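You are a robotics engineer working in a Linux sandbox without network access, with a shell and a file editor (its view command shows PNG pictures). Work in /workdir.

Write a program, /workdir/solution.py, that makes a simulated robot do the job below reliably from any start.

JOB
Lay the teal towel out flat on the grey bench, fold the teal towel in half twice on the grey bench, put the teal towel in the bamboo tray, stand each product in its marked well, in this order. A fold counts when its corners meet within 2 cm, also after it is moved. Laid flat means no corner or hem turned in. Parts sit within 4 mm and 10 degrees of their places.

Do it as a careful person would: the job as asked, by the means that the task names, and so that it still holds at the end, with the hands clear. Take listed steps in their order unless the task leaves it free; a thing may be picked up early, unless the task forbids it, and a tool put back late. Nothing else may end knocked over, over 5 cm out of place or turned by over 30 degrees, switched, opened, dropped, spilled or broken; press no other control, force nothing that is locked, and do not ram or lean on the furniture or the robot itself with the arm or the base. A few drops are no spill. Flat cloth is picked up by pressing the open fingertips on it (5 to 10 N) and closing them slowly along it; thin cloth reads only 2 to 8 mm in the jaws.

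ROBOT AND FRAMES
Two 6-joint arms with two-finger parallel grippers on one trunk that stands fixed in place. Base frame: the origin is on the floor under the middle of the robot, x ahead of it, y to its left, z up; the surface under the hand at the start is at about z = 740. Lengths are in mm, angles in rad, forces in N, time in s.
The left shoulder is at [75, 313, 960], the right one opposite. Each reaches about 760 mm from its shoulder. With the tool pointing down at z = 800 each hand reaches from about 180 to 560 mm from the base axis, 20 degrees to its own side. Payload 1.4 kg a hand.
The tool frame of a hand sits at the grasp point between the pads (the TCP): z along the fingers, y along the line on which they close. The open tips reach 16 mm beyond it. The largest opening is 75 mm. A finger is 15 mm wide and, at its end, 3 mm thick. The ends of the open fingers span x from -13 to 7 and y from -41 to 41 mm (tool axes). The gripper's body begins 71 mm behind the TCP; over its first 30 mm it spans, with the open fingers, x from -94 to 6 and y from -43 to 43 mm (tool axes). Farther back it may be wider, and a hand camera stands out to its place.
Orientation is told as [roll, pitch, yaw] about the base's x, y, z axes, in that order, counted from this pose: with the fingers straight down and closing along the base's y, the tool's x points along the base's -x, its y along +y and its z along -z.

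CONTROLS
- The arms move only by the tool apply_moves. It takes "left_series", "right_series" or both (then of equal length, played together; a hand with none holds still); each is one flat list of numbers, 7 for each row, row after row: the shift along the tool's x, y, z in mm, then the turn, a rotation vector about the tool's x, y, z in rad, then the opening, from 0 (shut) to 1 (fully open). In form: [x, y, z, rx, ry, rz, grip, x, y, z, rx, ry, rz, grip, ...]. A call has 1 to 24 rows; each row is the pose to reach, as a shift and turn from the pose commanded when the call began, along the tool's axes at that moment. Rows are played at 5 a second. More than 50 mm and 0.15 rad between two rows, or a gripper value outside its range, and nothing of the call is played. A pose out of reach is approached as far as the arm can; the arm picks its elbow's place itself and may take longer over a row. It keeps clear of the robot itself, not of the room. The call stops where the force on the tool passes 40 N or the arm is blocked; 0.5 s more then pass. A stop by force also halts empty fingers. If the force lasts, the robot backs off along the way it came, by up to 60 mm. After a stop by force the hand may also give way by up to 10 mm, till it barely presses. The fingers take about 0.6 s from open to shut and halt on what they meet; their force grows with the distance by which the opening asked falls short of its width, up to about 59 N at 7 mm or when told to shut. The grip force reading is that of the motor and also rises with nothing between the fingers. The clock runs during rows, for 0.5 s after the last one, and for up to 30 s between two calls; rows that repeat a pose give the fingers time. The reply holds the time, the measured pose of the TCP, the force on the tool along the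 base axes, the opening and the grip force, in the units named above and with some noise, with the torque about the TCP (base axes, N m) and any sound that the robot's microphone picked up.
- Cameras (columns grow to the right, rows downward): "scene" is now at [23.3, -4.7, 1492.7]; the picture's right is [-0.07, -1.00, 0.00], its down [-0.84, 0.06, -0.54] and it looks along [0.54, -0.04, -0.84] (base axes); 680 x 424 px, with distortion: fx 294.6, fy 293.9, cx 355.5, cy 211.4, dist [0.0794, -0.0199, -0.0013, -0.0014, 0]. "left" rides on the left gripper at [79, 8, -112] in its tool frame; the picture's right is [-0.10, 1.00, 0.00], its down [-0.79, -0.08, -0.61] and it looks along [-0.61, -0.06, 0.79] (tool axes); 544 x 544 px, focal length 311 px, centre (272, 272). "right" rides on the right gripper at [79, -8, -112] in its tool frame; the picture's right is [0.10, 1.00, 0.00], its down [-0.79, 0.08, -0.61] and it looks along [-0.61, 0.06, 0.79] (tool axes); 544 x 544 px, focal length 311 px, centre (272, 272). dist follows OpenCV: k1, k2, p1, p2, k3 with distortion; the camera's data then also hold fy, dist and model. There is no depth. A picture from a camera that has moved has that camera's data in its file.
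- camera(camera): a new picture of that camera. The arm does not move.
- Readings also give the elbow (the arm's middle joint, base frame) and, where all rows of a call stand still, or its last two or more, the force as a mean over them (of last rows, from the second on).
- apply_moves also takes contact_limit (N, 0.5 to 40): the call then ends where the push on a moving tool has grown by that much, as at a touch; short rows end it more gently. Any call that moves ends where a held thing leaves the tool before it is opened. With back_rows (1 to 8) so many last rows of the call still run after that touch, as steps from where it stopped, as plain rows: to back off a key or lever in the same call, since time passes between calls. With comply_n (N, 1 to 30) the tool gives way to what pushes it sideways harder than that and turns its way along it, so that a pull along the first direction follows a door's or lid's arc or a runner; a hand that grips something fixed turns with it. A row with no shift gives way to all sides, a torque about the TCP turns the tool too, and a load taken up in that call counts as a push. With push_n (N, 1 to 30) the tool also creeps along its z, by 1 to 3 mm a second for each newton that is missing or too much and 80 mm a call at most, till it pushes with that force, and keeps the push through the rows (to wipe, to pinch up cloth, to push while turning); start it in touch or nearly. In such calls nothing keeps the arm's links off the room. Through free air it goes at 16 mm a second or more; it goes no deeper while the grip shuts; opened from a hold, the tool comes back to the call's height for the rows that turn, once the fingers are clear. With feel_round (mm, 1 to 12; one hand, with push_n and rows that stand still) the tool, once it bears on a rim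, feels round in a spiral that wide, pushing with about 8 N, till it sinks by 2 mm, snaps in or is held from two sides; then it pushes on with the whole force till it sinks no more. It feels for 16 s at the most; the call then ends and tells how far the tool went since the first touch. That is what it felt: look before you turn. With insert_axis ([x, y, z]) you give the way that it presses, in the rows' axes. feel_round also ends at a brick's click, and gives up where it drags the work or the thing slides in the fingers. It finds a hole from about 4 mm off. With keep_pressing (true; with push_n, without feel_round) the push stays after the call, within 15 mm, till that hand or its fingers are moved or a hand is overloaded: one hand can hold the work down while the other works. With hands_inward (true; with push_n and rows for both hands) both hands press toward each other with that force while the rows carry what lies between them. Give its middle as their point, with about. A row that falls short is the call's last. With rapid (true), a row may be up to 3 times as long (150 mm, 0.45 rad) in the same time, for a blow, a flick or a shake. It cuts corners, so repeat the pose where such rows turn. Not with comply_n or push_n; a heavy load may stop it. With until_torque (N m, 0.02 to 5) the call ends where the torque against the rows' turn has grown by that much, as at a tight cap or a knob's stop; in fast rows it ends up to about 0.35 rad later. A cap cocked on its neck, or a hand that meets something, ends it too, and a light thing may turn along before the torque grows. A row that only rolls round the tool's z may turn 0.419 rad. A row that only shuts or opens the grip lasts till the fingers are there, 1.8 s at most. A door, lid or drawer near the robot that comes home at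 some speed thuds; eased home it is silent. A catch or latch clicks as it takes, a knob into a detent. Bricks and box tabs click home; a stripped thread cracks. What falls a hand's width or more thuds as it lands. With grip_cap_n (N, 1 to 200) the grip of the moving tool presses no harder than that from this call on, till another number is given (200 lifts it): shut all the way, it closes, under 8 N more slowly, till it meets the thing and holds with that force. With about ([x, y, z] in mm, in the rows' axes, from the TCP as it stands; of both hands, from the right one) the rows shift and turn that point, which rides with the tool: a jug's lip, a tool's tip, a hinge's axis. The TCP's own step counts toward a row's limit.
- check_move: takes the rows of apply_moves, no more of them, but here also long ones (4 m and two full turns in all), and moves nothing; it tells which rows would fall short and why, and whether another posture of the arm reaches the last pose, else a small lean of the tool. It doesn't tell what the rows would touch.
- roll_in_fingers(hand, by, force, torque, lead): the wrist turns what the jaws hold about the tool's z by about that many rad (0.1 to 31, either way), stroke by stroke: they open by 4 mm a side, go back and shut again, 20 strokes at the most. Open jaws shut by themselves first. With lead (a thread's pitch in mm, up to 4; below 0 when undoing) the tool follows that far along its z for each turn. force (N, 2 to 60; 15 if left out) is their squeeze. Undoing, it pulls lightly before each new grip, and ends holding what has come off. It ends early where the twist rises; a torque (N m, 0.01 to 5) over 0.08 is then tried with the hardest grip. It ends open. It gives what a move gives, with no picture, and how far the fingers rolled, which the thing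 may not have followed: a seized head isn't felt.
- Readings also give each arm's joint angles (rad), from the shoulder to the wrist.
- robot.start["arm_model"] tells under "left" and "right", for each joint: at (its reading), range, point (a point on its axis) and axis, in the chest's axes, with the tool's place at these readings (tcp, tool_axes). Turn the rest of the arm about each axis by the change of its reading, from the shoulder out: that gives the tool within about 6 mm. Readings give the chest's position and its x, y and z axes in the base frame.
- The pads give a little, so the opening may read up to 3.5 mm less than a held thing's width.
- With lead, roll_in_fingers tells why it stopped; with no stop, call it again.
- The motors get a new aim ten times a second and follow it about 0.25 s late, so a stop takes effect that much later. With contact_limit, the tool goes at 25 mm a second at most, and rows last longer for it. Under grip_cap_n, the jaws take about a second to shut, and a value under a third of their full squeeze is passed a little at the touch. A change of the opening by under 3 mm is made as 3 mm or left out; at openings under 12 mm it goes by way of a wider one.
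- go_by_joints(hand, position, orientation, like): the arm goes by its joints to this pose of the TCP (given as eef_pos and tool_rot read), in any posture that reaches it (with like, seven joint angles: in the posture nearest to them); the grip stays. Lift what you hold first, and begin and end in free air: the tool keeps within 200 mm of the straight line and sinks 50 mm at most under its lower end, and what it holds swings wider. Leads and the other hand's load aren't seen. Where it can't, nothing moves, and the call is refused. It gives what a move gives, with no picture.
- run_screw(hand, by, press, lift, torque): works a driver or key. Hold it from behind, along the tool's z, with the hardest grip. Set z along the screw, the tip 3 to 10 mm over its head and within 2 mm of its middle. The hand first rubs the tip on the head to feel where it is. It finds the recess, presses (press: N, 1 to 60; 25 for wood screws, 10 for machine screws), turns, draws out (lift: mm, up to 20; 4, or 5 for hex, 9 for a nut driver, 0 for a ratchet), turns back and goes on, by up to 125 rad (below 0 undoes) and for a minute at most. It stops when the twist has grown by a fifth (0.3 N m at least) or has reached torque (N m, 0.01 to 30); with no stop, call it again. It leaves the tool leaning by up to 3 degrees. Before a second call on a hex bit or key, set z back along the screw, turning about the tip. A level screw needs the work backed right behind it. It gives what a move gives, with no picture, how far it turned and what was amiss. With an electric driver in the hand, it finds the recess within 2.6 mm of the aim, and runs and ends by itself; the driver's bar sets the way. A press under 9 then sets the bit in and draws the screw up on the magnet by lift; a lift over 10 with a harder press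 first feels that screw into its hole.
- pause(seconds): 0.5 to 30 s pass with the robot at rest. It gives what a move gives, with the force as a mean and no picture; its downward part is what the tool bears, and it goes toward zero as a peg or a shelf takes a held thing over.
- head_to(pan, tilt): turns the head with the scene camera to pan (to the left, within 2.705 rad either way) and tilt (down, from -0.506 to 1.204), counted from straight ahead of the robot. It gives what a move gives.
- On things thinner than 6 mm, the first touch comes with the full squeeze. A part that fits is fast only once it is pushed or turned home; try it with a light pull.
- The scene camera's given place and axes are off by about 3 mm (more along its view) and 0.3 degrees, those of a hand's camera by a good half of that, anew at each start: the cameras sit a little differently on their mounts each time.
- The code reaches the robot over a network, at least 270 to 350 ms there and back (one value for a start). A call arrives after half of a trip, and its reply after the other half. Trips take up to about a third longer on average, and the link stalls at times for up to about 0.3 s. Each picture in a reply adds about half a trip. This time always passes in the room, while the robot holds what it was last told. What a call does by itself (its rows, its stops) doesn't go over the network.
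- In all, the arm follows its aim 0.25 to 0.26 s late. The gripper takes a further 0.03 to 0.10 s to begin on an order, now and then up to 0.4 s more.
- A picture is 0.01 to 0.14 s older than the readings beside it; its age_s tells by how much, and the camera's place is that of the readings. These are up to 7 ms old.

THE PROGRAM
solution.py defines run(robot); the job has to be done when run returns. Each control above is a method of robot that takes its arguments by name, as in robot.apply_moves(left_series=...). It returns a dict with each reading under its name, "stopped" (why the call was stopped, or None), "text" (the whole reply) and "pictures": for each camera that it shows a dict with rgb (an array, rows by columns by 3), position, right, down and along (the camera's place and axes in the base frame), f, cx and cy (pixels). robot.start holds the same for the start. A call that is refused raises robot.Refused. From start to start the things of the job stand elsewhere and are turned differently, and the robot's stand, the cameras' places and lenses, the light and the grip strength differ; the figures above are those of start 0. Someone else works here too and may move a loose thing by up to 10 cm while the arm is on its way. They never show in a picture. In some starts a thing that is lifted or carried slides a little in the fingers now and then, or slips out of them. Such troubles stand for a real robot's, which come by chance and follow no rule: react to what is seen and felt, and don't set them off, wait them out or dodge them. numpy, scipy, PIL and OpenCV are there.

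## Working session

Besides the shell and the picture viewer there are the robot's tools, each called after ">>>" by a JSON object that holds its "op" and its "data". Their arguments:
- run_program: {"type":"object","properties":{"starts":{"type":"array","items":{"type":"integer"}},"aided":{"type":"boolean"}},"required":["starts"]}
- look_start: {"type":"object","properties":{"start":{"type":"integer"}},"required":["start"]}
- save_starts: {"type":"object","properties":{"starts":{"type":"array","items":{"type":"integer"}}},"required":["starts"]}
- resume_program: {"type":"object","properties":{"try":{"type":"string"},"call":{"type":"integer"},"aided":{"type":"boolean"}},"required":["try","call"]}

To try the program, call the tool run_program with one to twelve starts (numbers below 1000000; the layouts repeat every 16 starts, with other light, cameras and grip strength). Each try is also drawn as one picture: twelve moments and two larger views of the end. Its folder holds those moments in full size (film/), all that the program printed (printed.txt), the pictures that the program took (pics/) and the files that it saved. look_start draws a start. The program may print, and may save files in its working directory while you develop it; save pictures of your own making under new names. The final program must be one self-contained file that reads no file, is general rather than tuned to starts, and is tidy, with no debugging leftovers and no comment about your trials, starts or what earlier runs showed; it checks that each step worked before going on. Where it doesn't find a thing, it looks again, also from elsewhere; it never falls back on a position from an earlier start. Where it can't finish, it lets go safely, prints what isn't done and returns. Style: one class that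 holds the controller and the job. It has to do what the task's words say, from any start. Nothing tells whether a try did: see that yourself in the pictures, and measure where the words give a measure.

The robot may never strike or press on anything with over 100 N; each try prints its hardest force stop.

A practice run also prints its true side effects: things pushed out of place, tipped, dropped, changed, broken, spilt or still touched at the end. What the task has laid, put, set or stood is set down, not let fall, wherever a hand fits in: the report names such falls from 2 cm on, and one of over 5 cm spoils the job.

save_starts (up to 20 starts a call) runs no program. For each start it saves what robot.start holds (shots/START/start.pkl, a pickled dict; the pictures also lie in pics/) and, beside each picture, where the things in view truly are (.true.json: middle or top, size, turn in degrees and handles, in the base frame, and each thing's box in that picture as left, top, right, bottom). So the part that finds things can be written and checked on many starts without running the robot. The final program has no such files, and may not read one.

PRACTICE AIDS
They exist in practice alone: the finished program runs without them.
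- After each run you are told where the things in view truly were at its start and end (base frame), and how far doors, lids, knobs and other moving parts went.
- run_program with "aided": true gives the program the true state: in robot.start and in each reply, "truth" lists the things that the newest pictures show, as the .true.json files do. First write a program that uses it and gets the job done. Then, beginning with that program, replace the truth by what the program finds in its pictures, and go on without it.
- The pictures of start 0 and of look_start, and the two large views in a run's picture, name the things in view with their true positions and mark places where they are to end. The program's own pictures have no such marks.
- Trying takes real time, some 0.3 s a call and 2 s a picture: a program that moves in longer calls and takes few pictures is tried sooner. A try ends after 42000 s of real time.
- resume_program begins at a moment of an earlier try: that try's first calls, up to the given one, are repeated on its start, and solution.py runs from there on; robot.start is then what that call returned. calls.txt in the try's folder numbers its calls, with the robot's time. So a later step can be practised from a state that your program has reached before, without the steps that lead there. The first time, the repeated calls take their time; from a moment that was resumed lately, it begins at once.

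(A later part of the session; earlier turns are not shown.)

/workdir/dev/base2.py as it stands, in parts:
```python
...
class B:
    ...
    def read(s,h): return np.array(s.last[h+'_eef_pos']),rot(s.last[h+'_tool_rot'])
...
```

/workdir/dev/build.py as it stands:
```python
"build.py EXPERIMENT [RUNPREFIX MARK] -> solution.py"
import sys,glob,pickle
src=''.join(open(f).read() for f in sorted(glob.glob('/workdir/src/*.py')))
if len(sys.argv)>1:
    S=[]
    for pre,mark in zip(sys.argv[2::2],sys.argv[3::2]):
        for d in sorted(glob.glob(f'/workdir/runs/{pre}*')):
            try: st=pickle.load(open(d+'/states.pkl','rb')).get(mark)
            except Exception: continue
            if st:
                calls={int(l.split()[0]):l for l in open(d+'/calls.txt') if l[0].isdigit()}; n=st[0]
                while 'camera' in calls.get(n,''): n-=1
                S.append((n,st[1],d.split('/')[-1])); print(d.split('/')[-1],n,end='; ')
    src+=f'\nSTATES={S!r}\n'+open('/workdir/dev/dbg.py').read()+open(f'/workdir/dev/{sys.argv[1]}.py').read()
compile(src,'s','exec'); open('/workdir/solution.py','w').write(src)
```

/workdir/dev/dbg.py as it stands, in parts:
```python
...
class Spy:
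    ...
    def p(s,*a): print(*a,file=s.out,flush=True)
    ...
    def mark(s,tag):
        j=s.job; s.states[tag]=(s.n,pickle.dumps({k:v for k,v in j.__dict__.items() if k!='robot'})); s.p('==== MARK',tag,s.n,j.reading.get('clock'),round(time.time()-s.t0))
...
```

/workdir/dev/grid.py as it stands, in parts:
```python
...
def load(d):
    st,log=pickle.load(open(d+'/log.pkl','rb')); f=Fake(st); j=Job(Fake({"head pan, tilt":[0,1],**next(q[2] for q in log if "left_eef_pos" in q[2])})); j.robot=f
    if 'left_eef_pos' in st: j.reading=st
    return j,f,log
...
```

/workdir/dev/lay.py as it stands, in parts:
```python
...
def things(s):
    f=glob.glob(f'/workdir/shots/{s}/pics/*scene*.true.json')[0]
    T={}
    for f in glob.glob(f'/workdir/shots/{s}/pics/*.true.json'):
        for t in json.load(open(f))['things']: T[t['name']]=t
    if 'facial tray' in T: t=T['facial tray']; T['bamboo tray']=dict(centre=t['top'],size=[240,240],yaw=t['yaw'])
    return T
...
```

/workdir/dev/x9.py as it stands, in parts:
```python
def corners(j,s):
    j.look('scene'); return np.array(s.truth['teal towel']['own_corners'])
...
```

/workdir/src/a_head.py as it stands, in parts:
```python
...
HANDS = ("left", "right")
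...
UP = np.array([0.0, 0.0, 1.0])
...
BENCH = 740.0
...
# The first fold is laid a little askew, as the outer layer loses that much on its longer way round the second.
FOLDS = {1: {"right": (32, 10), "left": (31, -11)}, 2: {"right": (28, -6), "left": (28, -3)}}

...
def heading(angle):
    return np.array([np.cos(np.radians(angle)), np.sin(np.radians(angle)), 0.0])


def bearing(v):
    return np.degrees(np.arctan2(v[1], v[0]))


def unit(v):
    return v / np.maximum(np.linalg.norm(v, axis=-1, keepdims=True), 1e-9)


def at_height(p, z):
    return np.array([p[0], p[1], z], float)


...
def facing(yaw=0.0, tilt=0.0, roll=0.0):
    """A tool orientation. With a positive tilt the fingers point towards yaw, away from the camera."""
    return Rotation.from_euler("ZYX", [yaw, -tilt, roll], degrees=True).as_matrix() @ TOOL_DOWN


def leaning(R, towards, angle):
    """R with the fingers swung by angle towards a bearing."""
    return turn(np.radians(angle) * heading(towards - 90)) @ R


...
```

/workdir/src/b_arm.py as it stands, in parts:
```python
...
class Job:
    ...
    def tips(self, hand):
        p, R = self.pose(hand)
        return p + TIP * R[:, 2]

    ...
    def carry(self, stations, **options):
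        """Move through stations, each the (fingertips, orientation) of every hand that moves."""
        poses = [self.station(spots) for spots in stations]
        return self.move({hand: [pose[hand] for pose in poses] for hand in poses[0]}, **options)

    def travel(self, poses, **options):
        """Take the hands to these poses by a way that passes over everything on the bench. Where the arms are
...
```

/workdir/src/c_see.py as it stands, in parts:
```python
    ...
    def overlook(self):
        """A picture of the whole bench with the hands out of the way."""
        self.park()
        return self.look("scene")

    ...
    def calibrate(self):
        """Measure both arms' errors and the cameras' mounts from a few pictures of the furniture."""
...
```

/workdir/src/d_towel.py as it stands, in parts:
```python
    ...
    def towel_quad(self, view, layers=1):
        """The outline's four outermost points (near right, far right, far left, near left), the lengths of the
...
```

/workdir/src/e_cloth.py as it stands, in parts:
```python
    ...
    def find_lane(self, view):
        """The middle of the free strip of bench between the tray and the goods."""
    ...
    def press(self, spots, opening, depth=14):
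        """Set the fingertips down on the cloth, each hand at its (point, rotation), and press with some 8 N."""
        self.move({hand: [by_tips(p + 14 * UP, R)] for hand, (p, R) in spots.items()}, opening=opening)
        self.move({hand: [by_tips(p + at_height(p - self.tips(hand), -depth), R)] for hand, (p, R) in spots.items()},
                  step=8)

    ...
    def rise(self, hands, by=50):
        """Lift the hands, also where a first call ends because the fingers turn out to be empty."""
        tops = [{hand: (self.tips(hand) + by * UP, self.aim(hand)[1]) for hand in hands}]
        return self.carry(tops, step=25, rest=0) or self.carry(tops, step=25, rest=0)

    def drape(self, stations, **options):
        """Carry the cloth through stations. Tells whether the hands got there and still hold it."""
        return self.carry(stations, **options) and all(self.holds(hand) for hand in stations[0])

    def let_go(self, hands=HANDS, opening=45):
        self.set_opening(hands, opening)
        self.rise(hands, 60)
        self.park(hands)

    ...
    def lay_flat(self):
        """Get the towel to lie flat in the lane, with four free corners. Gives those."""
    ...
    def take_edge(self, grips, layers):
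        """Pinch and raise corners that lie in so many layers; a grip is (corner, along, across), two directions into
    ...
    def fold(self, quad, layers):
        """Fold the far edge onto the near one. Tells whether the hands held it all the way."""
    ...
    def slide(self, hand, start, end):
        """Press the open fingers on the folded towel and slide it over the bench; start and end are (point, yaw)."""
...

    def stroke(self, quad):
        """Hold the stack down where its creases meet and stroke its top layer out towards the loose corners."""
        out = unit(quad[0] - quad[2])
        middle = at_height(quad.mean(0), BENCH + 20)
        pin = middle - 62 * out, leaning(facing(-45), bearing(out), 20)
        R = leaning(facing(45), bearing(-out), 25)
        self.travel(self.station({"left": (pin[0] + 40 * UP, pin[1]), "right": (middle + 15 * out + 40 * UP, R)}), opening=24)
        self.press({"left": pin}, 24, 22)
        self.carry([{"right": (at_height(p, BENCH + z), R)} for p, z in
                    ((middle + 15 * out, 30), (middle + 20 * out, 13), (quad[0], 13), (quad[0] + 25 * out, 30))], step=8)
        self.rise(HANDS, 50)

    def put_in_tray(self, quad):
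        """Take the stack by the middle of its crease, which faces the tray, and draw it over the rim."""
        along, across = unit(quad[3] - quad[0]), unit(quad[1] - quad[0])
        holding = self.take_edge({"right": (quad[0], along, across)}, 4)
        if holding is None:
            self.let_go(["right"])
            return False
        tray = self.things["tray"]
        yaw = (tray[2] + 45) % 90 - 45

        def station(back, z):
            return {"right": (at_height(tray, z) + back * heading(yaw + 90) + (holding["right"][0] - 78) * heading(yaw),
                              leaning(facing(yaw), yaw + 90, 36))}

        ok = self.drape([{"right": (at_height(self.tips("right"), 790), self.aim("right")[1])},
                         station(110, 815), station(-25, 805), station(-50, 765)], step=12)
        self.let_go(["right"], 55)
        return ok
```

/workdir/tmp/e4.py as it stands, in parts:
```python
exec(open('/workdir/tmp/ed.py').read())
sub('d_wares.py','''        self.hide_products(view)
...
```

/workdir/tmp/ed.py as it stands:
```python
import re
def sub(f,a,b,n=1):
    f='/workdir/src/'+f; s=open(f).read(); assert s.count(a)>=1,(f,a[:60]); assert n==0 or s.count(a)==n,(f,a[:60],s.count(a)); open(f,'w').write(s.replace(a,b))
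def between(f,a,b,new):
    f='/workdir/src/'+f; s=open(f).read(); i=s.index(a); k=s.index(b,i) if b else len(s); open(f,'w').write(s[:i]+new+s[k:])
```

```bash
cd /workdir; cat src/g_place.py; cat dev/x12.py dev/x14.py; ls runs | tail -30
```

```text
    def destination(self, name, tilt, direct):
        """The pose in which a product held at this tilt is put down, the hand's orientation there, and whether that
        is directly in its well. If not, it is a free spot from which the product can be taken anew."""
        def clear(pose, tilts):
            return self.clearances(name, pose, tilts, list(self.products.items())).min(2)

        radius, height = SHAPES[name][:2]
        pose = self.seat(name)
        direct = direct and clear(pose, [tilt]).max() > TIGHT - 3
        if not direct:
            spot = max(((x, self.lane + y) for x in (380, 450) for y in (70, 10)), key=lambda spot: min(
                120, *(np.linalg.norm(other[:2] - spot) for other in self.products.values())))
            onward = clear(pose, TILTS).max(1)
            poses = [np.r_[spot, BENCH + radius, heading(angle)] for angle in range(0, 360, 30)]
            pose = max([np.r_[spot, BENCH + height / 2, UP]] + poses, key=lambda pose: min(
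                clear(pose, [tilt]).max(), np.minimum(clear(pose, TILTS).max(1), onward).max()))
        return pose, self.grasp(name, pose, SPINS[clear(pose, [tilt]).argmax()], tilt)[1], direct

    # -------------------------------------------------------------- handling the products

    def view_from(self, target, index):
        """The left hand camera's picture of a target from one of three sides."""
        far = np.linalg.norm((target - arm_base("left"))[:2]) > 480
        self.travel({"left": self.viewpoint("left", target, *(FAR_VIEWS if far else NEAR_VIEWS)[index])}, opening=OPEN)
        return self.look("left")

    def search(self, views, name):
        """Find a product, adding views of it till enough of them agree, or of other parts of the bench."""
        places = [(420, 420), (420, 130), (620, 420), (400, -80), (620, 0), (300, 300)]
        aimed = 0
        while True:
            pose, scores = self.find_product(views, name)
            agreeing = (scores[1:] > 0.12).sum()
            if agreeing >= 2 - (name in self.stood) + (pose[5] < 0.99) or aimed == 5 or not places:
                return pose, scores
            likely = agreeing or aimed < 1 + 2 * (name in self.stood)
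            views.append(self.view_from(pose[:3] if likely else at_height(places.pop(0), CADDY_TOP), aimed % 3))
            aimed += bool(likely)

    def survey_products(self):
        """Find the caddy and the products, each product in two pictures of the left hand's camera if possible."""
        views = [self.survey(["caddy"])]
        loose = [self.products[name] if self.products else self.find_product(views, name)[0]
                 for name in SHAPES if name not in self.stood]
        if loose:
            views += [self.view_from(np.median(loose, 0)[:3], i) for i in range(3)]
        for i in range(3):
            views.append(self.view_from(at_height(self.things["caddy"], CADDY_TOP), i))
            if self.products:
                self.see_caddy(views[-1])
        if not self.products:
            self.robot.p('RECAL', self.fit(views, FURNITURE, (14, 8, 5, 3, 2, 2), ["left"]).round(2).tolist())
        for name in SHAPES:
            pose, scores = self.search(views, name)
            self.products[name] = righted(pose)
            self.stood.discard(name)
            if self.seated(name) and scores[1:].max() > 0.12:
                self.stood.add(name)
            self.robot.found(name, pose, scores)

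    def lower(self, point, goal, tolerance):
        """Bring a point that rides with the left hand down to a goal. Friction holds the joints back alike whenever
        they arrive from above, so each correction is a new descent. Tells whether nothing was in the way."""
        for _ in range(5):
            p, R = self.pose("left")
            error = goal - p - R @ point
            if np.linalg.norm(error * [1, 1, 0.25]) < tolerance:
                break
            if np.linalg.norm(self.aim("left")[0] - p) > 18 or not self.move(
                    {"left": [self.aim("left", error + 18 * UP), self.aim("left", error)]}, step=10):
                return False
        return True

    def sight(self, name, reach):
        """Correct the pose of the product that is about to be taken. Tells whether it is there and leans as thought."""
        view, guess = self.look("left"), self.products[name]
        self.hide_products(view, name)
        freedom = np.diag([5, 5, 1.5 + 3.5 * guess[5], 0.1, 0.1, 0.02])
        pose, score = self.see_product(view, name, guess, freedom[:3 if guess[5] == 1 else 6], (reach, reach, 4), 0.011)
        if score < 0.45 and reach > 4:  # it may lean more than it seemed to
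            near = guess + np.random.default_rng(0).normal(size=(3000, 6)) @ freedom * 1.2
            other = self.refine_product(view, name, self.fit_product([view], name, near, (2.5, 1.2))[0], freedom)
            if other[1] > max(0.5, score + 0.15):
                pose, score = other
        self.robot.p('SIGHT', name, pose - guess, round(score, 2))
        if score > 0.27:
            self.products[name] = righted(pose)
        return score > 0.27 and np.linalg.norm(pose[3:] - guess[3:]) < 0.15

    def grips(self, name):
        """Whether the fingers are shut on the product's body."""
        return self.holds("left") and abs(self.gap("left") + 1.2 - 2 * SHAPES[name][0]) < 3

    def pick(self, name, spin, tilt):
        """Take a product and lift it. Gives its pose in the tool's frame, or None if the hand stays empty."""
        radius, height = SHAPES[name][:2]
        p, R = self.grasp(name, self.products[name], spin, tilt)
        above = self.products[name][2] + max(radius, height / 2 * self.products[name][5]) - p[2] + 25
        if not self.travel({"left": (p + above * UP, R)}, opening=2 * radius + 18):
            return None
        if not self.sight(name, 12) or self.seated(name):
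            return None
        p, R = self.grasp(name, self.products[name], spin, tilt)
        self.move({"left": [(p + (above - 4) * UP, R)]}, rest=0)
        for check in (True, False):
            if not self.lower(np.zeros(3), p, 1.8) or check and not self.sight(name, 4):
                return None
            p = self.grasp(name, self.products[name], spin, tilt)[0]
        self.play({"left": [(*self.aim("left"), 0)] * 4}, grip_cap_n=GRIP)
        held = in_tool(self.pose("left"), self.products[name]) * [1, 0, 1, 1, 0, 1]
        self.taken_at = self.aim("left")
        if self.grips(name):
            self.shift(["left"], 60 * UP, step=12)
        if self.grips(name):
            return held
        self.set_down(self.taken_at)
        return None

    def set_down(self, pose):
        """Lower the left hand towards a pose till what it holds comes to rest, and let go."""
        if self.holds("left"):
            p, R = pose
            if np.linalg.norm((self.aim("left")[0] - p)[:2]) > 8:
                self.travel({"left": (p + 65 * UP, R)}, step=30)
            while p[2] - 10 < self.aim("left")[0][2] > self.pose("left")[0][2] - 9:
                if not self.shift(["left"], -6 * UP, step=3):
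                    break
        self.set_opening(["left"], min(OPEN, self.gap("left") + 19))

    def see_held(self, view, name, held):
        """How a product lies in the fingers now, in the tool's frame; it may have slid or swung in them."""
        p, R = view["tool"]
        self.products[name] = in_base((p, R), held)
        self.hide_products(view, name)
        fits = [(self.products[name], 0.33)]
        for angle in (0, 0.12, -0.12, 0.25, -0.25):
            guess = in_base((p, turn(angle * R[:, 1]) @ R), held)
            pivot = np.r_[np.cross(R[:, 1], guess[:3] - p), np.cross(R[:, 1], guess[3:])]
            freedom = np.r_[np.c_[R.T * [[4], [1.5], [4]], np.zeros((3, 3))], [pivot * (0.05 if angle else 0.015)],
                            [np.r_[0, 0, 0, R[:, 1] * 0.03]]]
            pose, score = self.see_product(view, name, guess, freedom, (0, 20, 8), 0.005)
            fits.append((pose, score - 0.8 * np.linalg.norm(pose[3:] @ R - held[3:])))
        self.products[name], score = max(fits, key=lambda fit: fit[1])
        self.robot.p('HELD', in_tool((p, R), self.products[name]) - held, round(score, 2))
        return in_tool((p, R), self.products[name])

    def approach(self, name, held, aside):
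        """Bring the held product to just above its well, by the camera. Gives its pose in the tool's frame and the
        point that its foot is aimed at, or None for that if something has changed and it has to begin again."""
        for above in (20, 3):
            view = self.look("left")
            before, held = held, self.see_held(view, name, held)
            if not self.see_caddy(view):
                self.survey(["caddy"])
                return held, None
            if np.linalg.norm(held[3:] - before[3:]) > 0.06:
                return held, None
            if above == 3 and np.linalg.norm(held - before) < 3:
                held = (held + before) / 2
            foot = held[:3] - SHAPES[name][1] / 2 * held[3:]
            (p, R), (seen_p, seen_R) = self.pose("left"), view["tool"]
            well = at_height(self.seat(name), CADDY_TOP)
            self.robot.note(name, seen_p + seen_R @ foot - well, seen_R @ held[3:], held, 0, view["slack"])
            well += p + R @ foot - seen_p - seen_R @ foot + placed((0, 0, bearing(-R[:, 0])), (*aside, 0))
            if not self.lower(foot, well + above * UP, 0.6 if above == 3 else 2.5):
                return held, None
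        return held, well

    def place(self, name, held):
        """Stand the held product in its well, or else set it down elsewhere. Tells whether it is in the well."""
        for aside in NUDGES + (None,):
            pose, R, direct = self.destination(name, np.degrees(np.arctan2(-held[3], -held[5])), bool(aside))
            R = swing(R @ held[3:], pose[3:]) @ R
            if not direct:
                self.taken_at = pose[:3] - R @ held[:3], R
                break
            self.travel({"left": (pose[:3] - R @ held[:3] + 58 * UP, R)}, step=30)
            if not self.grips(name):
                break
            held, well = self.approach(name, held, aside)
            if well is not None:
                self.robot.note(name)
                self.shift(["left"], -20 * UP, step=3)
                depth = well[2] - underside(name, in_base(self.pose("left"), held))
                self.robot.p('DEPTH', depth)
                if depth > 8 and self.grips(name):
                    self.set_opening(["left"], 2 * SHAPES[name][0] + 18)
                    self.products[name] = self.seat(name)
                    self.stood.add(name)
                    return True
        self.set_down(self.taken_at)
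        self.products[name] = in_base(self.taken_at, held)
        return False

    def stand(self, waiting):
        """Take one of the waiting products to its well. Gives its name, and whether all is still as it was seen."""
        clear, name, spin, tilt = self.plan(waiting)
        if clear < TIGHT:
            table = self.clearances(name, self.products[name], ANY_TILTS, list(self.products.items())).min(2)
            clear, tilt, spin = table.max(), ANY_TILTS[table.max(1).argmax()], SPINS[table.max(0).argmax()]
        self.robot.p('PLAN', name, clear, spin, tilt)
        if clear < TIGHT - 10:
            return name, False
        axis = self.products[name][3:]
        held = self.pick(name, spin, tilt)
        known = np.linalg.norm(self.products[name][3:] - axis) > 0.15 if held is None else self.place(name, held)
        self.shift(["left"], 70 * UP, step=15)
        self.robot.done(name, tilt, known)
        return name, known

    def stand_products(self):
        """Stand every product in its well."""
        tries, known = dict.fromkeys(SHAPES, 0), False
        while True:
            if not known or len(self.stood) == len(SHAPES):
                self.survey_products()
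            missing = [name for name in SHAPES if name not in self.stood]
            if not missing:
                return
            if min(tries[name] for name in missing) >= 8:
                raise Unfinished("not in its well: " + ", ".join(missing))
            name, known = self.stand([name for name in missing if tries[name] < min(map(tries.get, missing)) + 3])
            tries[name] += 1

def offs(s,tag,yaw):
    c=np.array(s.truth['teal towel']['own_corners'])[ORDER]; d=(c[1:]-c[0])[:,:2]@np.array([heading(yaw)[:2],heading(yaw+90)[:2]]).T
    print(tag,str(d.round().astype(int).tolist()).replace(' ',''),int(np.linalg.norm(c[:,None,:2]-c[:,:2],axis=-1).max()),end=' | ')
def main(j,s):
    global ORDER
    q,_,_=j.towel_quad(j.overlook(),3); ORDER=np.argsort(np.array(s.truth['teal towel']['own_corners'])[:,2]); offs(s,'start',0)
    if ROT:
        c=at_height(q.mean(0),758); a=bearing(q[1]+q[2]-q[0]-q[3]); j.slide('right',(c,a+35-ROT/2),(np.array([365,j.lane+15,758.]),35+ROT/2)); q,_,_=j.towel_quad(j.overlook(),3); offs(s,'rot',0)
    PINCHES[4]=PIN
    along, across = unit(q[3] - q[0]), unit(q[1] - q[0])
    h=j.take_edge({"right": (q[0], along, across)}, 4); offs(s,'rise',0)
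    tray = j.things["tray"]; yaw = (tray[2] + 45) % 90 - 45; p0=j.tips('right')
    for w in WAY:
        if w[0]=='h': st=[(at_height(p0+w[1]*along,w[2]),leaning(facing(bearing(across)),bearing(along),w[3]))]
        else: st=[(at_height(tray, z) + back * heading(yaw + 90) + (h["right"][0] - 78) * heading(yaw), leaning(facing(yaw), yaw + 90, lean)) for back,z,lean in w]
        j.drape([{'right':x} for x in st],step=12); offs(s,'',0 if w[0]=='h' else yaw)
    j.let_go(['right'],55); j.overlook(); offs(s,'end',yaw)
    if SQ:
        q,_,_=j.towel_quad(j.look('scene'),3); u,v=heading(yaw+90),heading(yaw+180); T=at_height(tray,0)
        c=np.array(s.truth['teal towel']['own_corners']); du=114-((c-T)@u).max(); dv=114-((c-T)@v).max(); print(round(du),round(dv))
        p=at_height(q.mean(0),764)-SQ[0]*u; R=facing(yaw-90)
        j.travel(j.station({'right':(p+45*UP,R)}),opening=OPEN); j.press({'right':(p,R)},OPEN,9); z=j.aim('right')[0][2]-TIP
        for a,b in SQ[1]:
            j.carry([{'right':(at_height(p+(du+a)*u+(dv+b)*v,z),R)}],step=6); offs(s,'push',yaw)
        j.rise(['right'],60); offs(s,'up',yaw); j.robot.pause(seconds=3); j.overlook(); offs(s,'end',yaw)
WAY=[('h',10,835,0),[(130,850,0)],[(45,860,0)],[(8,850,0)],[(-15,820,10)],[(-35,790,20),(-45,765,25)]]
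ROT=-90
PIN=(18,76,66,14,22,0)
SQ=None
SHOW_TOWEL=False
def tru(s,name):
    t=next(t for k,t in s.truth.items() if 'small '+name in k); c=s.truth['facial caddy']
    return np.array(t['centre'])-placed([*c['centre'][:2],c['yaw']],(*WELLS[name][:2],CADDY_TOP+SHAPES[name][1]/2)),t['tilt']
def hooks(j,s):
    def note(name,off=None,axis=None,held=None,share=None,slack=None):
        t,tilt=tru(s,name)
        if off is None: s.p('PLUNGE',t,tilt); s.__dict__['tries']=s.__dict__.get('tries',0)+1; return
        mid=off+SHAPES[name][1]/2*(axis-UP)
        s.p('NOTE',name,'foot',off,'true',t,'ERR',mid-t,'tilt',round(np.degrees(np.arccos(min(1,axis[2]))),1),tilt,'held',held[:3],round(share,2),slack[:3],np.degrees(slack[3:]),j.things['caddy'])
    def found(name,pose,scores):
        t=next(t for k,t in s.truth.items() if 'small '+name in k)
        s.p('FOUND',name,pose[:3]-t['centre'],round(np.degrees(np.arccos(pose[5]))),t['tilt'],scores.round(2).tolist())
    def done(name,tilt,ok):
        t,a=tru(s,name); good=abs(t[2]+14)<2 and a<5
        print(name[:2],s.__dict__.pop('tries',0),*([] if ok and good else [ok,t.round(),a]),end='|'); s.mark('done '+name)
        if j.reading['clock']>700: raise RuntimeError('long')
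    s.__dict__.update(note=note,found=found,done=done)
def main(j,s):
    hooks(j,s)
    if not STATE:
        s.p('cal',j.calibrate().round(2).tolist(),j.things); j.lane=j.find_lane(j.overlook()); s.mark('cal')
    j.stand_products(); j.park(); print('END',int(j.reading['clock']))
058_start13
058_start3
058_start4
058_start5
058_start6
058_start9
059_start0
059_start1
059_start10
059_start11
059_start12
059_start13
059_start14
059_start15
059_start2
059_start3
059_start7
059_start8
060_start10
060_start11
060_start13
060_start16
060_start19
060_start26
060_start27
060_start29
060_start4
060_start5
060_start6
060_start9
```

```bash
cd /workdir; ls runs | cut -d_ -f1 | uniq -c | tr '\n' ' '; echo; ls runs/043_start28; cat runs/043_start28/printed.txt; python3 - <<'E'
import pickle
st,log=pickle.load(open('/workdir/runs/043_start28/log.pkl','rb'))
for e in log[::-1]:
    t=[t for t in e[2].get('truth',[]) if t['name']=='teal towel']
    if t: print(t[0]); break
print([t for t in st['truth'] if t['name']=='teal towel'])
E
cat src/d_wares.py | head -150; cat src/f_wares.py
```

```text
      1 002       1 003       1 004       1 005       1 006       1 007       1 008       4 009       1 010       1 011       1 012       1 013       1 014       1 015       1 016       1 017       6 018       8 019       2 020       6 021       6 022       1 023       1 024       1 025       1 026       1 027       1 028       1 029       1 030       1 031       1 032       1 033       1 034       1 035       1 036       6 037       1 038       6 039       6 040       1 041       8 042       6 043       6 044       8 045       7 046       1 047       1 048       1 049       1 050       1 051       1 052       1 053       1 054       1 055       3 056       4 057       8 058      12 059      12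 060 
calls.txt
film
film.png
log.pkl
out.txt
pics
printed.txt
solution.py
states.pkl
smooth 0.98 0.97 177 | f1 [[-8,15,15],[8,8,21]] [150,318,154,311] | turned [[-16,-6,16],[-8,7,19]] [309,149,316,151] | f2 [[-11,1,6],[-2,-4,12],[3,8,26],15] [150,152,153,160] | {'name': 'teal towel', 'centre': [317.0, -87.0, 753.0], 'corners': [[222.0, -18.0, 744.0], [247.0, -170.0, 749.0], [411.0, -143.0, 748.0], [375.0, 8.0, 752.0]], 'top_z': 792.0, 'own_corners': [[261.0, -163.0, 769.0], [256.0, -175.0, 755.0], [247.0, -170.0, 749.0], [258.0, -171.0, 743.0]], 'lies_open': 0.28}
[{'name': 'teal towel', 'centre': [404.0, -49.0, 758.0], 'corners': [[280.0, -73.0, 743.0], [403.0, -148.0, 743.0], [527.0, -59.0, 743.0], [370.0, 60.0, 743.0]], 'top_z': 801.0, 'own_corners': [[280.0, -73.0, 743.0], [403.0, -148.0, 743.0], [526.0, -78.0, 743.0], [370.0, 60.0, 743.0]], 'lies_open': 0.35}]

    # -------------------------------------------------------------- seeing the products
    # A product's pose is six numbers: its middle, and its axis from foot to cap.

    def likeness(self, view, name, blur):
        """A map of the view's edges (by their doubled angle) and of how much it has the colour of a product's cap."""
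        if blur not in view:
            smooth = cv2.GaussianBlur(np.log(view["rgb"] + 0.1).astype("f4"), (0, 0), 0.8)
            smooth += smooth - smooth.mean(2, keepdims=True)  # steps in colour count double
            gx, gy = (cv2.Sobel(smooth, -1, i, 1 - i) / 8 for i in (1, 0))
            tensor = np.dstack([(gx * gx - gy * gy).sum(2), (2 * gx * gy).sum(2)])
            tensor /= (np.linalg.norm(tensor, axis=2, keepdims=True) + 0.02 ** 2) ** 0.8
            view[blur] = cv2.GaussianBlur(tensor * cv2.erode(view["clear"], None)[..., None], (0, 0), blur)
        off = np.linalg.norm(chroma(view["rgb"]) - chroma(SHAPES[name][3]), axis=2)
        colour = view["clear"] * (view["rgb"].max(2) > 0.3) / (1 + (off / 0.2) ** 4)
        return np.dstack([view[blur], cv2.GaussianBlur(colour, (0, 0), blur)]).astype("f4")

    def product_scores(self, view, likeness, name, poses):
        """How well a view bears out each of these poses of a product."""
        points, directions, faces, inside = product_model(name)
        middles, axes = poses[:, :3], unit(poses[:, 3:])
        towards = unit(view["eye"] - middles)
        across = unit(np.cross(towards, axes))
        frames = np.stack([across, np.cross(axes, across), axes], 1)
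        pixels, ahead, within = (project(view, middles[:, None] + own @ frames)
                                 for own in (points, points + 0.5 * directions, inside))
        dx, dy = np.moveaxis(ahead - pixels, -1, 0)
        length = np.hypot(dx, dy) + 1e-6
        edges = sample(likeness, pixels)
        strength = (edges[..., 0] * (dy * dy - dx * dx) - edges[..., 1] * 2 * dx * dy) / length ** 2
        weights = length * (faces * (towards * axes).sum(1, keepdims=True) >= 0)
        return (strength * weights).sum(1) / weights.sum(1) * (0.1 + sample(likeness, within)[..., 2].mean(1))

    def surface(self, points):
        """The height of the caddy or the bench under these points."""
        caddy = self.things["caddy"]
        own = placed((0, 0, -caddy[2]), points - at_height(caddy, 0))
        return np.where((abs(own[:, :2]) < (100, 65)).all(1), CADDY_TOP, BENCH)

    def product_prior(self, name, poses):
        """How likely these poses of a product are in themselves: it is mostly upright, and never sunk in wood."""
        rise = unit(poses[:, 3:])[:, 2]
        in_well = (rise > 0.995) & (np.linalg.norm(poses[:, :3] - self.seat(name)[:3], axis=1) < 6)
        return np.where(in_well, 1.5 + (name in self.stood),
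                        (underside(name, poses) > self.surface(poses[:, :3]) - 8) * (1 + 0.3 * (rise > 0.85)))

    def fit_product(self, views, name, poses, spreads):
        """From these first guesses, the product's pose that fits the views best, and its score in each view. The
        spreads are the sizes of the changes to try, round by round."""
        chance = np.random.default_rng(0)
        for spread in spreads:
            maps = [self.likeness(view, name, max(0.5, spread * (0.3 if view["camera"] == "scene" else 0.9)))
                    for view in views]
            for _ in range(3):
                scores = np.array([self.product_scores(view, likeness, name, poses)
                                   for view, likeness in zip(views, maps)])
                order = np.argsort(-scores.sum(0) * self.product_prior(name, poses))
                best, score = poses[order[0]], scores[:, order[0]]
                cells = np.round(poses[order[:3000], :3] / (2 * spread))
                poses = poses[order[np.sort(np.unique(cells, axis=0, return_index=True)[1])[:int(6 + 10 * spread)]]]
                changes = chance.normal(0, spread, (len(poses) * 60, 6)) * np.repeat([1, 0.04], 3)
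                changes[::3, 3:] = 0
                poses = np.r_[poses, np.tile(poses, (60, 1)) + changes * chance.uniform(0.2, 1, (len(changes), 1))]
        return np.r_[best[:3], unit(best[3:])], score

    def find_product(self, views, name):
        """Search the bench for a product that stands or lies; gives its pose and its score in each view."""
        radius, height = SHAPES[name][:2]
        spots = ground(240, 800, -200, 600, 0, 5).reshape(-1, 3)
        spots[:, 2] = self.surface(spots)
        guesses = np.array([np.c_[spots + middle * UP, np.tile(axis, (len(spots), 1))] for middle, axis in
                            [(6 + height / 2, UP)] + [(3 + radius, heading(angle)) for angle in range(0, 360, 20)]])
        caps = guesses[..., :3] + (height / 2 - 4) * guesses[..., 3:]
        cues = np.array([sample(self.likeness(view, name, 4), project(view, caps)) for view in views])
        cue = (cues[..., 2] * np.linalg.norm(cues[..., :2], axis=-1) ** 0.5).sum(0)
        guesses = guesses.reshape(-1, 6)[np.argsort(-cue.ravel())[:20000]]
        known = [self.seat(name), self.products.get(name, guesses[0])]
        return self.fit_product(views, name, np.r_[known, guesses], (4, 2.5, 1.2))

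    def refine_product(self, view, name, guess, freedom):
        """Fit a product's outline to a view; the rows of freedom are the likely changes of the guessed pose.
        Gives the pose and how well its sides, its foot and its cap match."""
        amounts = np.zeros(len(freedom))
        for span in (6, 4, 3, 2, 2):
            pose = guess + amounts @ freedom
            points, normals, parts = product_outline(name, pose, view["eye"])
            spots = project(view, points)
            push = np.stack([project(view, points + 0.01 * d) - spots for d in np.eye(3)], 1) / 0.01
            across = unit((normals[..., None] * push).sum(1))
            pixels, strength, visible = self.trace(view, spots, across, span)
            colours = sample(view["rgb"], np.array([pixels - 3 * across, pixels + 3 * across]))
            inside, outside = np.linalg.norm(chroma(colours) - chroma(SHAPES[name][3]), axis=2)
            strength *= (parts != 1) | (inside < outside + 0.12)  # the foot has the cap's colour
            error, push = ((spots - pixels) * across).sum(1), (push * across[:, None]).sum(2)
            jacobian = np.c_[push, push * ((points - pose[:3]) @ pose[3:])[:, None]] @ freedom.T
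            weight = (strength > 0) * (1 + (error / (0.5 * span)) ** 2) ** -2 / (0.6 * span) ** 2
            amounts -= np.linalg.solve(np.eye(len(freedom)) + jacobian.T @ (jacobian * weight[:, None]),
                                       amounts + jacobian.T @ (weight * error))
        pose = guess + amounts @ freedom
        matches = np.bincount(parts, np.tanh(4 * strength) / (1 + error ** 2), 3)
        shares = (matches + 1) / (np.bincount(parts, visible, 3) + 3)
        return np.r_[pose[:3], unit(pose[3:])], (shares + 0.05).prod() ** (1 / 3) - 0.05

    def see_product(self, view, name, guess, freedom, reach, cost):
        """The best outline fit from first guesses within reach of this one: across it, along it and in depth.
        Each mm that a fit lies off the guess costs it so much of its score."""
        ray = unit(guess[:3] - view["eye"])
        across = unit(np.cross(guess[3:], ray))
        axes = np.c_[[across, np.cross(ray, across), ray], np.zeros((3, 3))]
        fits = [self.refine_product(view, name, guess + shift @ axes, freedom)
                for shift in product(*(range(-size, size + 1, 4) for size in reach))]
        return max(((pose, score - cost * np.linalg.norm(pose - guess)) for pose, score in fits), key=lambda f: f[1])

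    def hide_products(self, view, before=None):
        """Leave out the parts of a view that the products cover: all of them, or those that stand before one."""
        rim = np.array([heading(angle) for angle in range(0, 360, 30)])
        distances = {name: np.linalg.norm((pose[:3] - view["eye"])[:2]) for name, pose in self.products.items()}
        for name, pose in self.products.items():
            radius, height = SHAPES[name][:2]
            points = np.r_[(radius + 2) * rim - height / 2 * UP, (radius + 2) * rim + (height / 2 + 2) * UP]
            points = pose[:3] + points @ swing(UP, pose[3:]).T
            ahead = ((points - view["eye"]) @ view["axes"][:, 2]).min() > 10
            if ahead and distances[name] < distances.get(before, np.inf):
                cv2.fillConvexPoly(view["clear"], cv2.convexHull(project(view, points).astype("i4")), 0)

    def see_caddy(self, view):
        """Fit the caddy to a close view, in which the products hide a part of it. Tells whether it was found."""
        start, clear = self.things["caddy"], view["clear"].copy()
        self.hide_products(view)
        for shift in sorted(product(range(-12, 13, 6), repeat=2), key=np.linalg.norm):
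            self.things["caddy"], view["slack"] = start + [*shift, 0], np.zeros(6)
            self.aim_camera(view)
            if self.fit([view], ["caddy"], (8, 8, 5, 3, 2), slack=3)[0] > 0.6:
                break
            self.things["caddy"] = start
        view["clear"] = clear
        return self.things["caddy"] is not start

    # -------------------------------------------------------------- planning for the products

    def seat(self, name):
        """The pose of a product that stands in its well."""
        return np.r_[placed(self.things["caddy"], (*WELLS[name][:2], WELL_FLOOR + SHAPES[name][1] / 2)), UP]

    def seated(self, name):
        off = self.products[name] - self.seat(name)
        return np.hypot(*off[:2]) < 7 and off[2] < 8 and np.linalg.norm(off[3:]) < 0.15

    def grasp(self, name, pose, spin, tilt):
        """The hand's pose on a product, tilted against the product's axis and spun about it."""
        radius, height = SHAPES[name][:2]
        towards = bearing(pose[3:] if pose[5] < 0.7 else pose[:3] - arm_base("left"))
        R = swing(UP, pose[3:]) @ facing(towards + spin, tilt)
        p = pose[:3] + (max(32, height - 30) - height / 2) * pose[3:]
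        lowest = p[2] + (hand_balls(2 * radius + 18)[:12, :3] @ R[2]).min()
        return p + max(0, max(BENCH, underside(name, pose)) + 4 - lowest) * UP, R

    def clearances(self, name, pose, tilts, others):
        """For each tilt and spin of the hand on a product: how clear it is of each of the other (name, pose) and,
        last, of the furniture and the arm's own limits. Beyond 15 mm the plainer grasp is the better one."""
        table = np.full((len(tilts), len(SPINS), len(others) + 1), -99.0)
        balls = hand_balls(2 * SHAPES[name][0] + 18)
        caddy = self.things["caddy"]
        for (i, tilt), (k, spin) in product(enumerate(tilts), enumerate(SPINS)):
            p, R = self.grasp(name, pose, spin, tilt)
            if arm_joints("left", p, R)[3] < -8 or abs(R[2, 1]) > np.hypot(*pose[3:5]) * pose[5] + 0.05:
                continue
            points = balls[:, :3] @ R.T + p
            outside = abs(placed((0, 0, -caddy[2]), points - at_height(caddy, BENCH))) - (100, 65, CADDY_TOP - BENCH)
            distances = []
            for other, other_pose in others:
                along = (points - other_pose[:3]) @ other_pose[3:]
                across = np.linalg.norm(points - other_pose[:3] - along[:, None] * other_pose[3:], axis=1)
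                distances.append(np.hypot((abs(along) - SHAPES[other][1] / 2).clip(0),
                                          (across - SHAPES[other][0]).clip(0)) + 99 * (other == name))
            distances.append(np.minimum(np.linalg.norm(outside.clip(0), axis=1), points[:, 2] - BENCH - 8)
                             + 15 * (np.arange(len(balls)) < 24))  # the fingers' ends have to get close
            clear = (np.array(distances) - balls[:, 3]).min(1)
            table[i, k] = np.minimum(clear, min(15, 1.5 * self.room("left", p, R))) - (1 - R[0, 0] ** 2) - abs(tilt) / 30
        return table

    def plan(self, names):
        """The next of these products to take, in the order that keeps the hand clearest to the end: that clearance,
        the product, and the grasp's spin and tilt."""
        others = [(name, pose) for name in SHAPES for pose in (self.products[name], self.seat(name))]
        tables = {name: [self.clearances(name, pose, TILTS, others) for pose in (self.products[name], self.seat(name))]
                  for name in names}

        @cache
        def best(waiting):
            there = [*((name in names and name not in waiting) == bool(i % 2) for i, (name, _) in enumerate(others)), True]
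            options = []
            for name in waiting:
                pick, place = (table[..., there].min(2) for table in tables[name])
                clear = np.minimum(pick.max(1), place.max(1))
                rest = best(waiting - {name})[0] if len(waiting) > 1 else 0
                options.append((np.exp(-clear.max() / 4) + rest, clear.max(), name,
                                SPINS[pick[clear.argmax()].argmax()], TILTS[clear.argmax()]))
            return min(options)

        return best(frozenset(names))[1:]
```

```bash
cd /workdir; cp -r src src_bak_061; python3 - <<'E'
exec(open('/workdir/tmp/ed.py').read())
sub('src/a_head.py','FOLDS = {1: {"right": (32, 10), "left": (31, -11)}, 2: {"right": (28, -6), "left": (28, -3)}}','FOLDS = {1: {"right": (31, -11), "left": (32, 10)}, 2: {"right": (28, -3), "left": (28, -6)}}')
s=open('src/e_cloth.py').read()
i=s.index('    def stroke(self, quad):')
s=s[:i]+'''    def stroke(self, quad):
        """Hold the stack down where its creases meet and stroke its top layer out towards the loose corners."""
        out = unit(quad[3] - quad[1])
        middle = at_height(quad.mean(0), BENCH + 20)
        pin = middle - 62 * out, leaning(facing(45), bearing(out), 20)
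        R = leaning(facing(-45), bearing(-out), 25)
        self.travel(self.station({"right": (pin[0] + 40 * UP, pin[1]), "left": (middle + 15 * out + 40 * UP, R)}),
                    opening=24)
        self.press({"right": pin}, 24, 22)
        self.carry([{"left": (at_height(p, BENCH + z), R)} for p, z in
                    ((middle + 15 * out, 30), (middle + 20 * out, 13), (quad[3], 13), (quad[3] + 25 * out, 30))], step=8)
        self.rise(HANDS, 50)

    def put_in_tray(self, quad):
        """Take the stack by the middle of its first crease, which faces the tray, and draw it over the rim."""
        along, across = unit(quad[3] - quad[0]), unit(quad[1] - quad[0])
        holding = self.take_edge({"right": (quad[0], along, across)}, 4)
        if holding is None:
            self.let_go(["right"])
            return False
        tray = self.things["tray"]
        yaw = (tray[2] + 45) % 90 - 45

        def station(back, z, lean=0):
            return {"right": (at_height(tray, z) + back * heading(yaw + 90) + (holding["right"][0] - 78) * heading(yaw),
                              leaning(facing(yaw), yaw + 90, lean))}

        held = self.drape([{"right": (at_height(self.tips("right"), 790), facing(bearing(across)))},
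                           station(110, 815), station(-25, 805), station(-45, 765, 20)], step=12)
        self.let_go(["right"], 55)
        return held
'''
open('src/e_cloth.py','w').write(s)
E
cat > dev/x15.py <<'E'
ORD={}
def fmt(x): return str(np.round(x).astype(int).tolist()).replace(' ','')
def tw(j,s,tag,n=1):
    v=j.overlook(); t=s.truth['teal towel']; c=np.array(t['own_corners']); q,L,a=j.towel_quad(v,n); s.mark(tag)
    s.p('TW',tag,q.round().tolist(),L.round(),a,c.tolist())
    if tag=='smooth': print(t['lies_open'],int(j.reading['clock']),end=' | '); return q,a
    if tag=='f1':
        r=np.argsort(c[:,1]); R=sorted(r[:2],key=lambda i:c[i,2]); Lf=sorted(r[2:],key=lambda i:c[i,2]); ORD['o']=[R[0],R[1],Lf[1],Lf[0]]
    A,B,C,D=c[ORD['o']]
    if tag in('f1','turned'):
        u=unit(at_height(A+B-C-D,0)); w=np.cross(u,UP); F=np.array([u,w]).T   # u: out of the near end, w: out of the open side
        print(tag,fmt([(B-A)@F,(C-D)@F*[-1,1]]),end=' | ')
    else:
        yaw=(cv2.minAreaRect(q[:,:2].astype('f4'))[2]+45)%90-45; F=np.array([-heading(yaw),heading(yaw+90)]).T
        print(tag,fmt(np.array([B-A,C-A,D-A])@F),int(np.linalg.norm(c[:,None,:2]-c[:,:2],axis=-1).max()),end=' | ')
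    return q,a
def main(j,s):
    stage=STAGE
    k=int(round(s.start.get('left_eef_pos',[0,0])[0]*10+s.start.get('left_eef_pos',[0,0])[1]*10))
    d,r=VAR[k%len(VAR)]; print('VAR',d,r,end=' | ')
    FOLDS[1]={'right':(31+r,-11-d),'left':(32-r,10+d)}
    if not STATE:
        s.p('cal',j.calibrate().round(2).tolist(),j.things); j.lane=j.find_lane(j.overlook()); s.p('lane',j.lane); s.mark('cal')
    if stage<1: j.lay_flat()
    if stage<2:
        q,a=tw(j,s,'smooth')
        if not j.fold(q,1): print('nofold')
    if stage<3:
        q,a=tw(j,s,'f1',2)
        if a>.6: return
        c=at_height(q.mean(0),749); a=bearing(q[2]+q[3]-q[0]-q[1])-90; j.slide('left',(c,a+10),(np.array([348,j.lane,749.]),-88))
    if stage<4:
        q,a=tw(j,s,'turned',2)
        if not j.fold(q,2): print('nofold')
    q,a=tw(j,s,'f2',3)
    if a>.32: return
    j.stroke(q); q,a=tw(j,s,'stroked',3)
    j.put_in_tray(q); tw(j,s,'tray',4)
STAGE=0
VAR=[(4,4),(8,8),(8,2),(12,8)]
E
python3 dev/build.py x15
```

```text
Traceback (most recent call last):
  File "<stdin>", line 2, in <module>
  File "<string>", line 3, in sub
FileNotFoundError: [Errno 2] No such file or directory: '/workdir/src/src/a_head.py'
```

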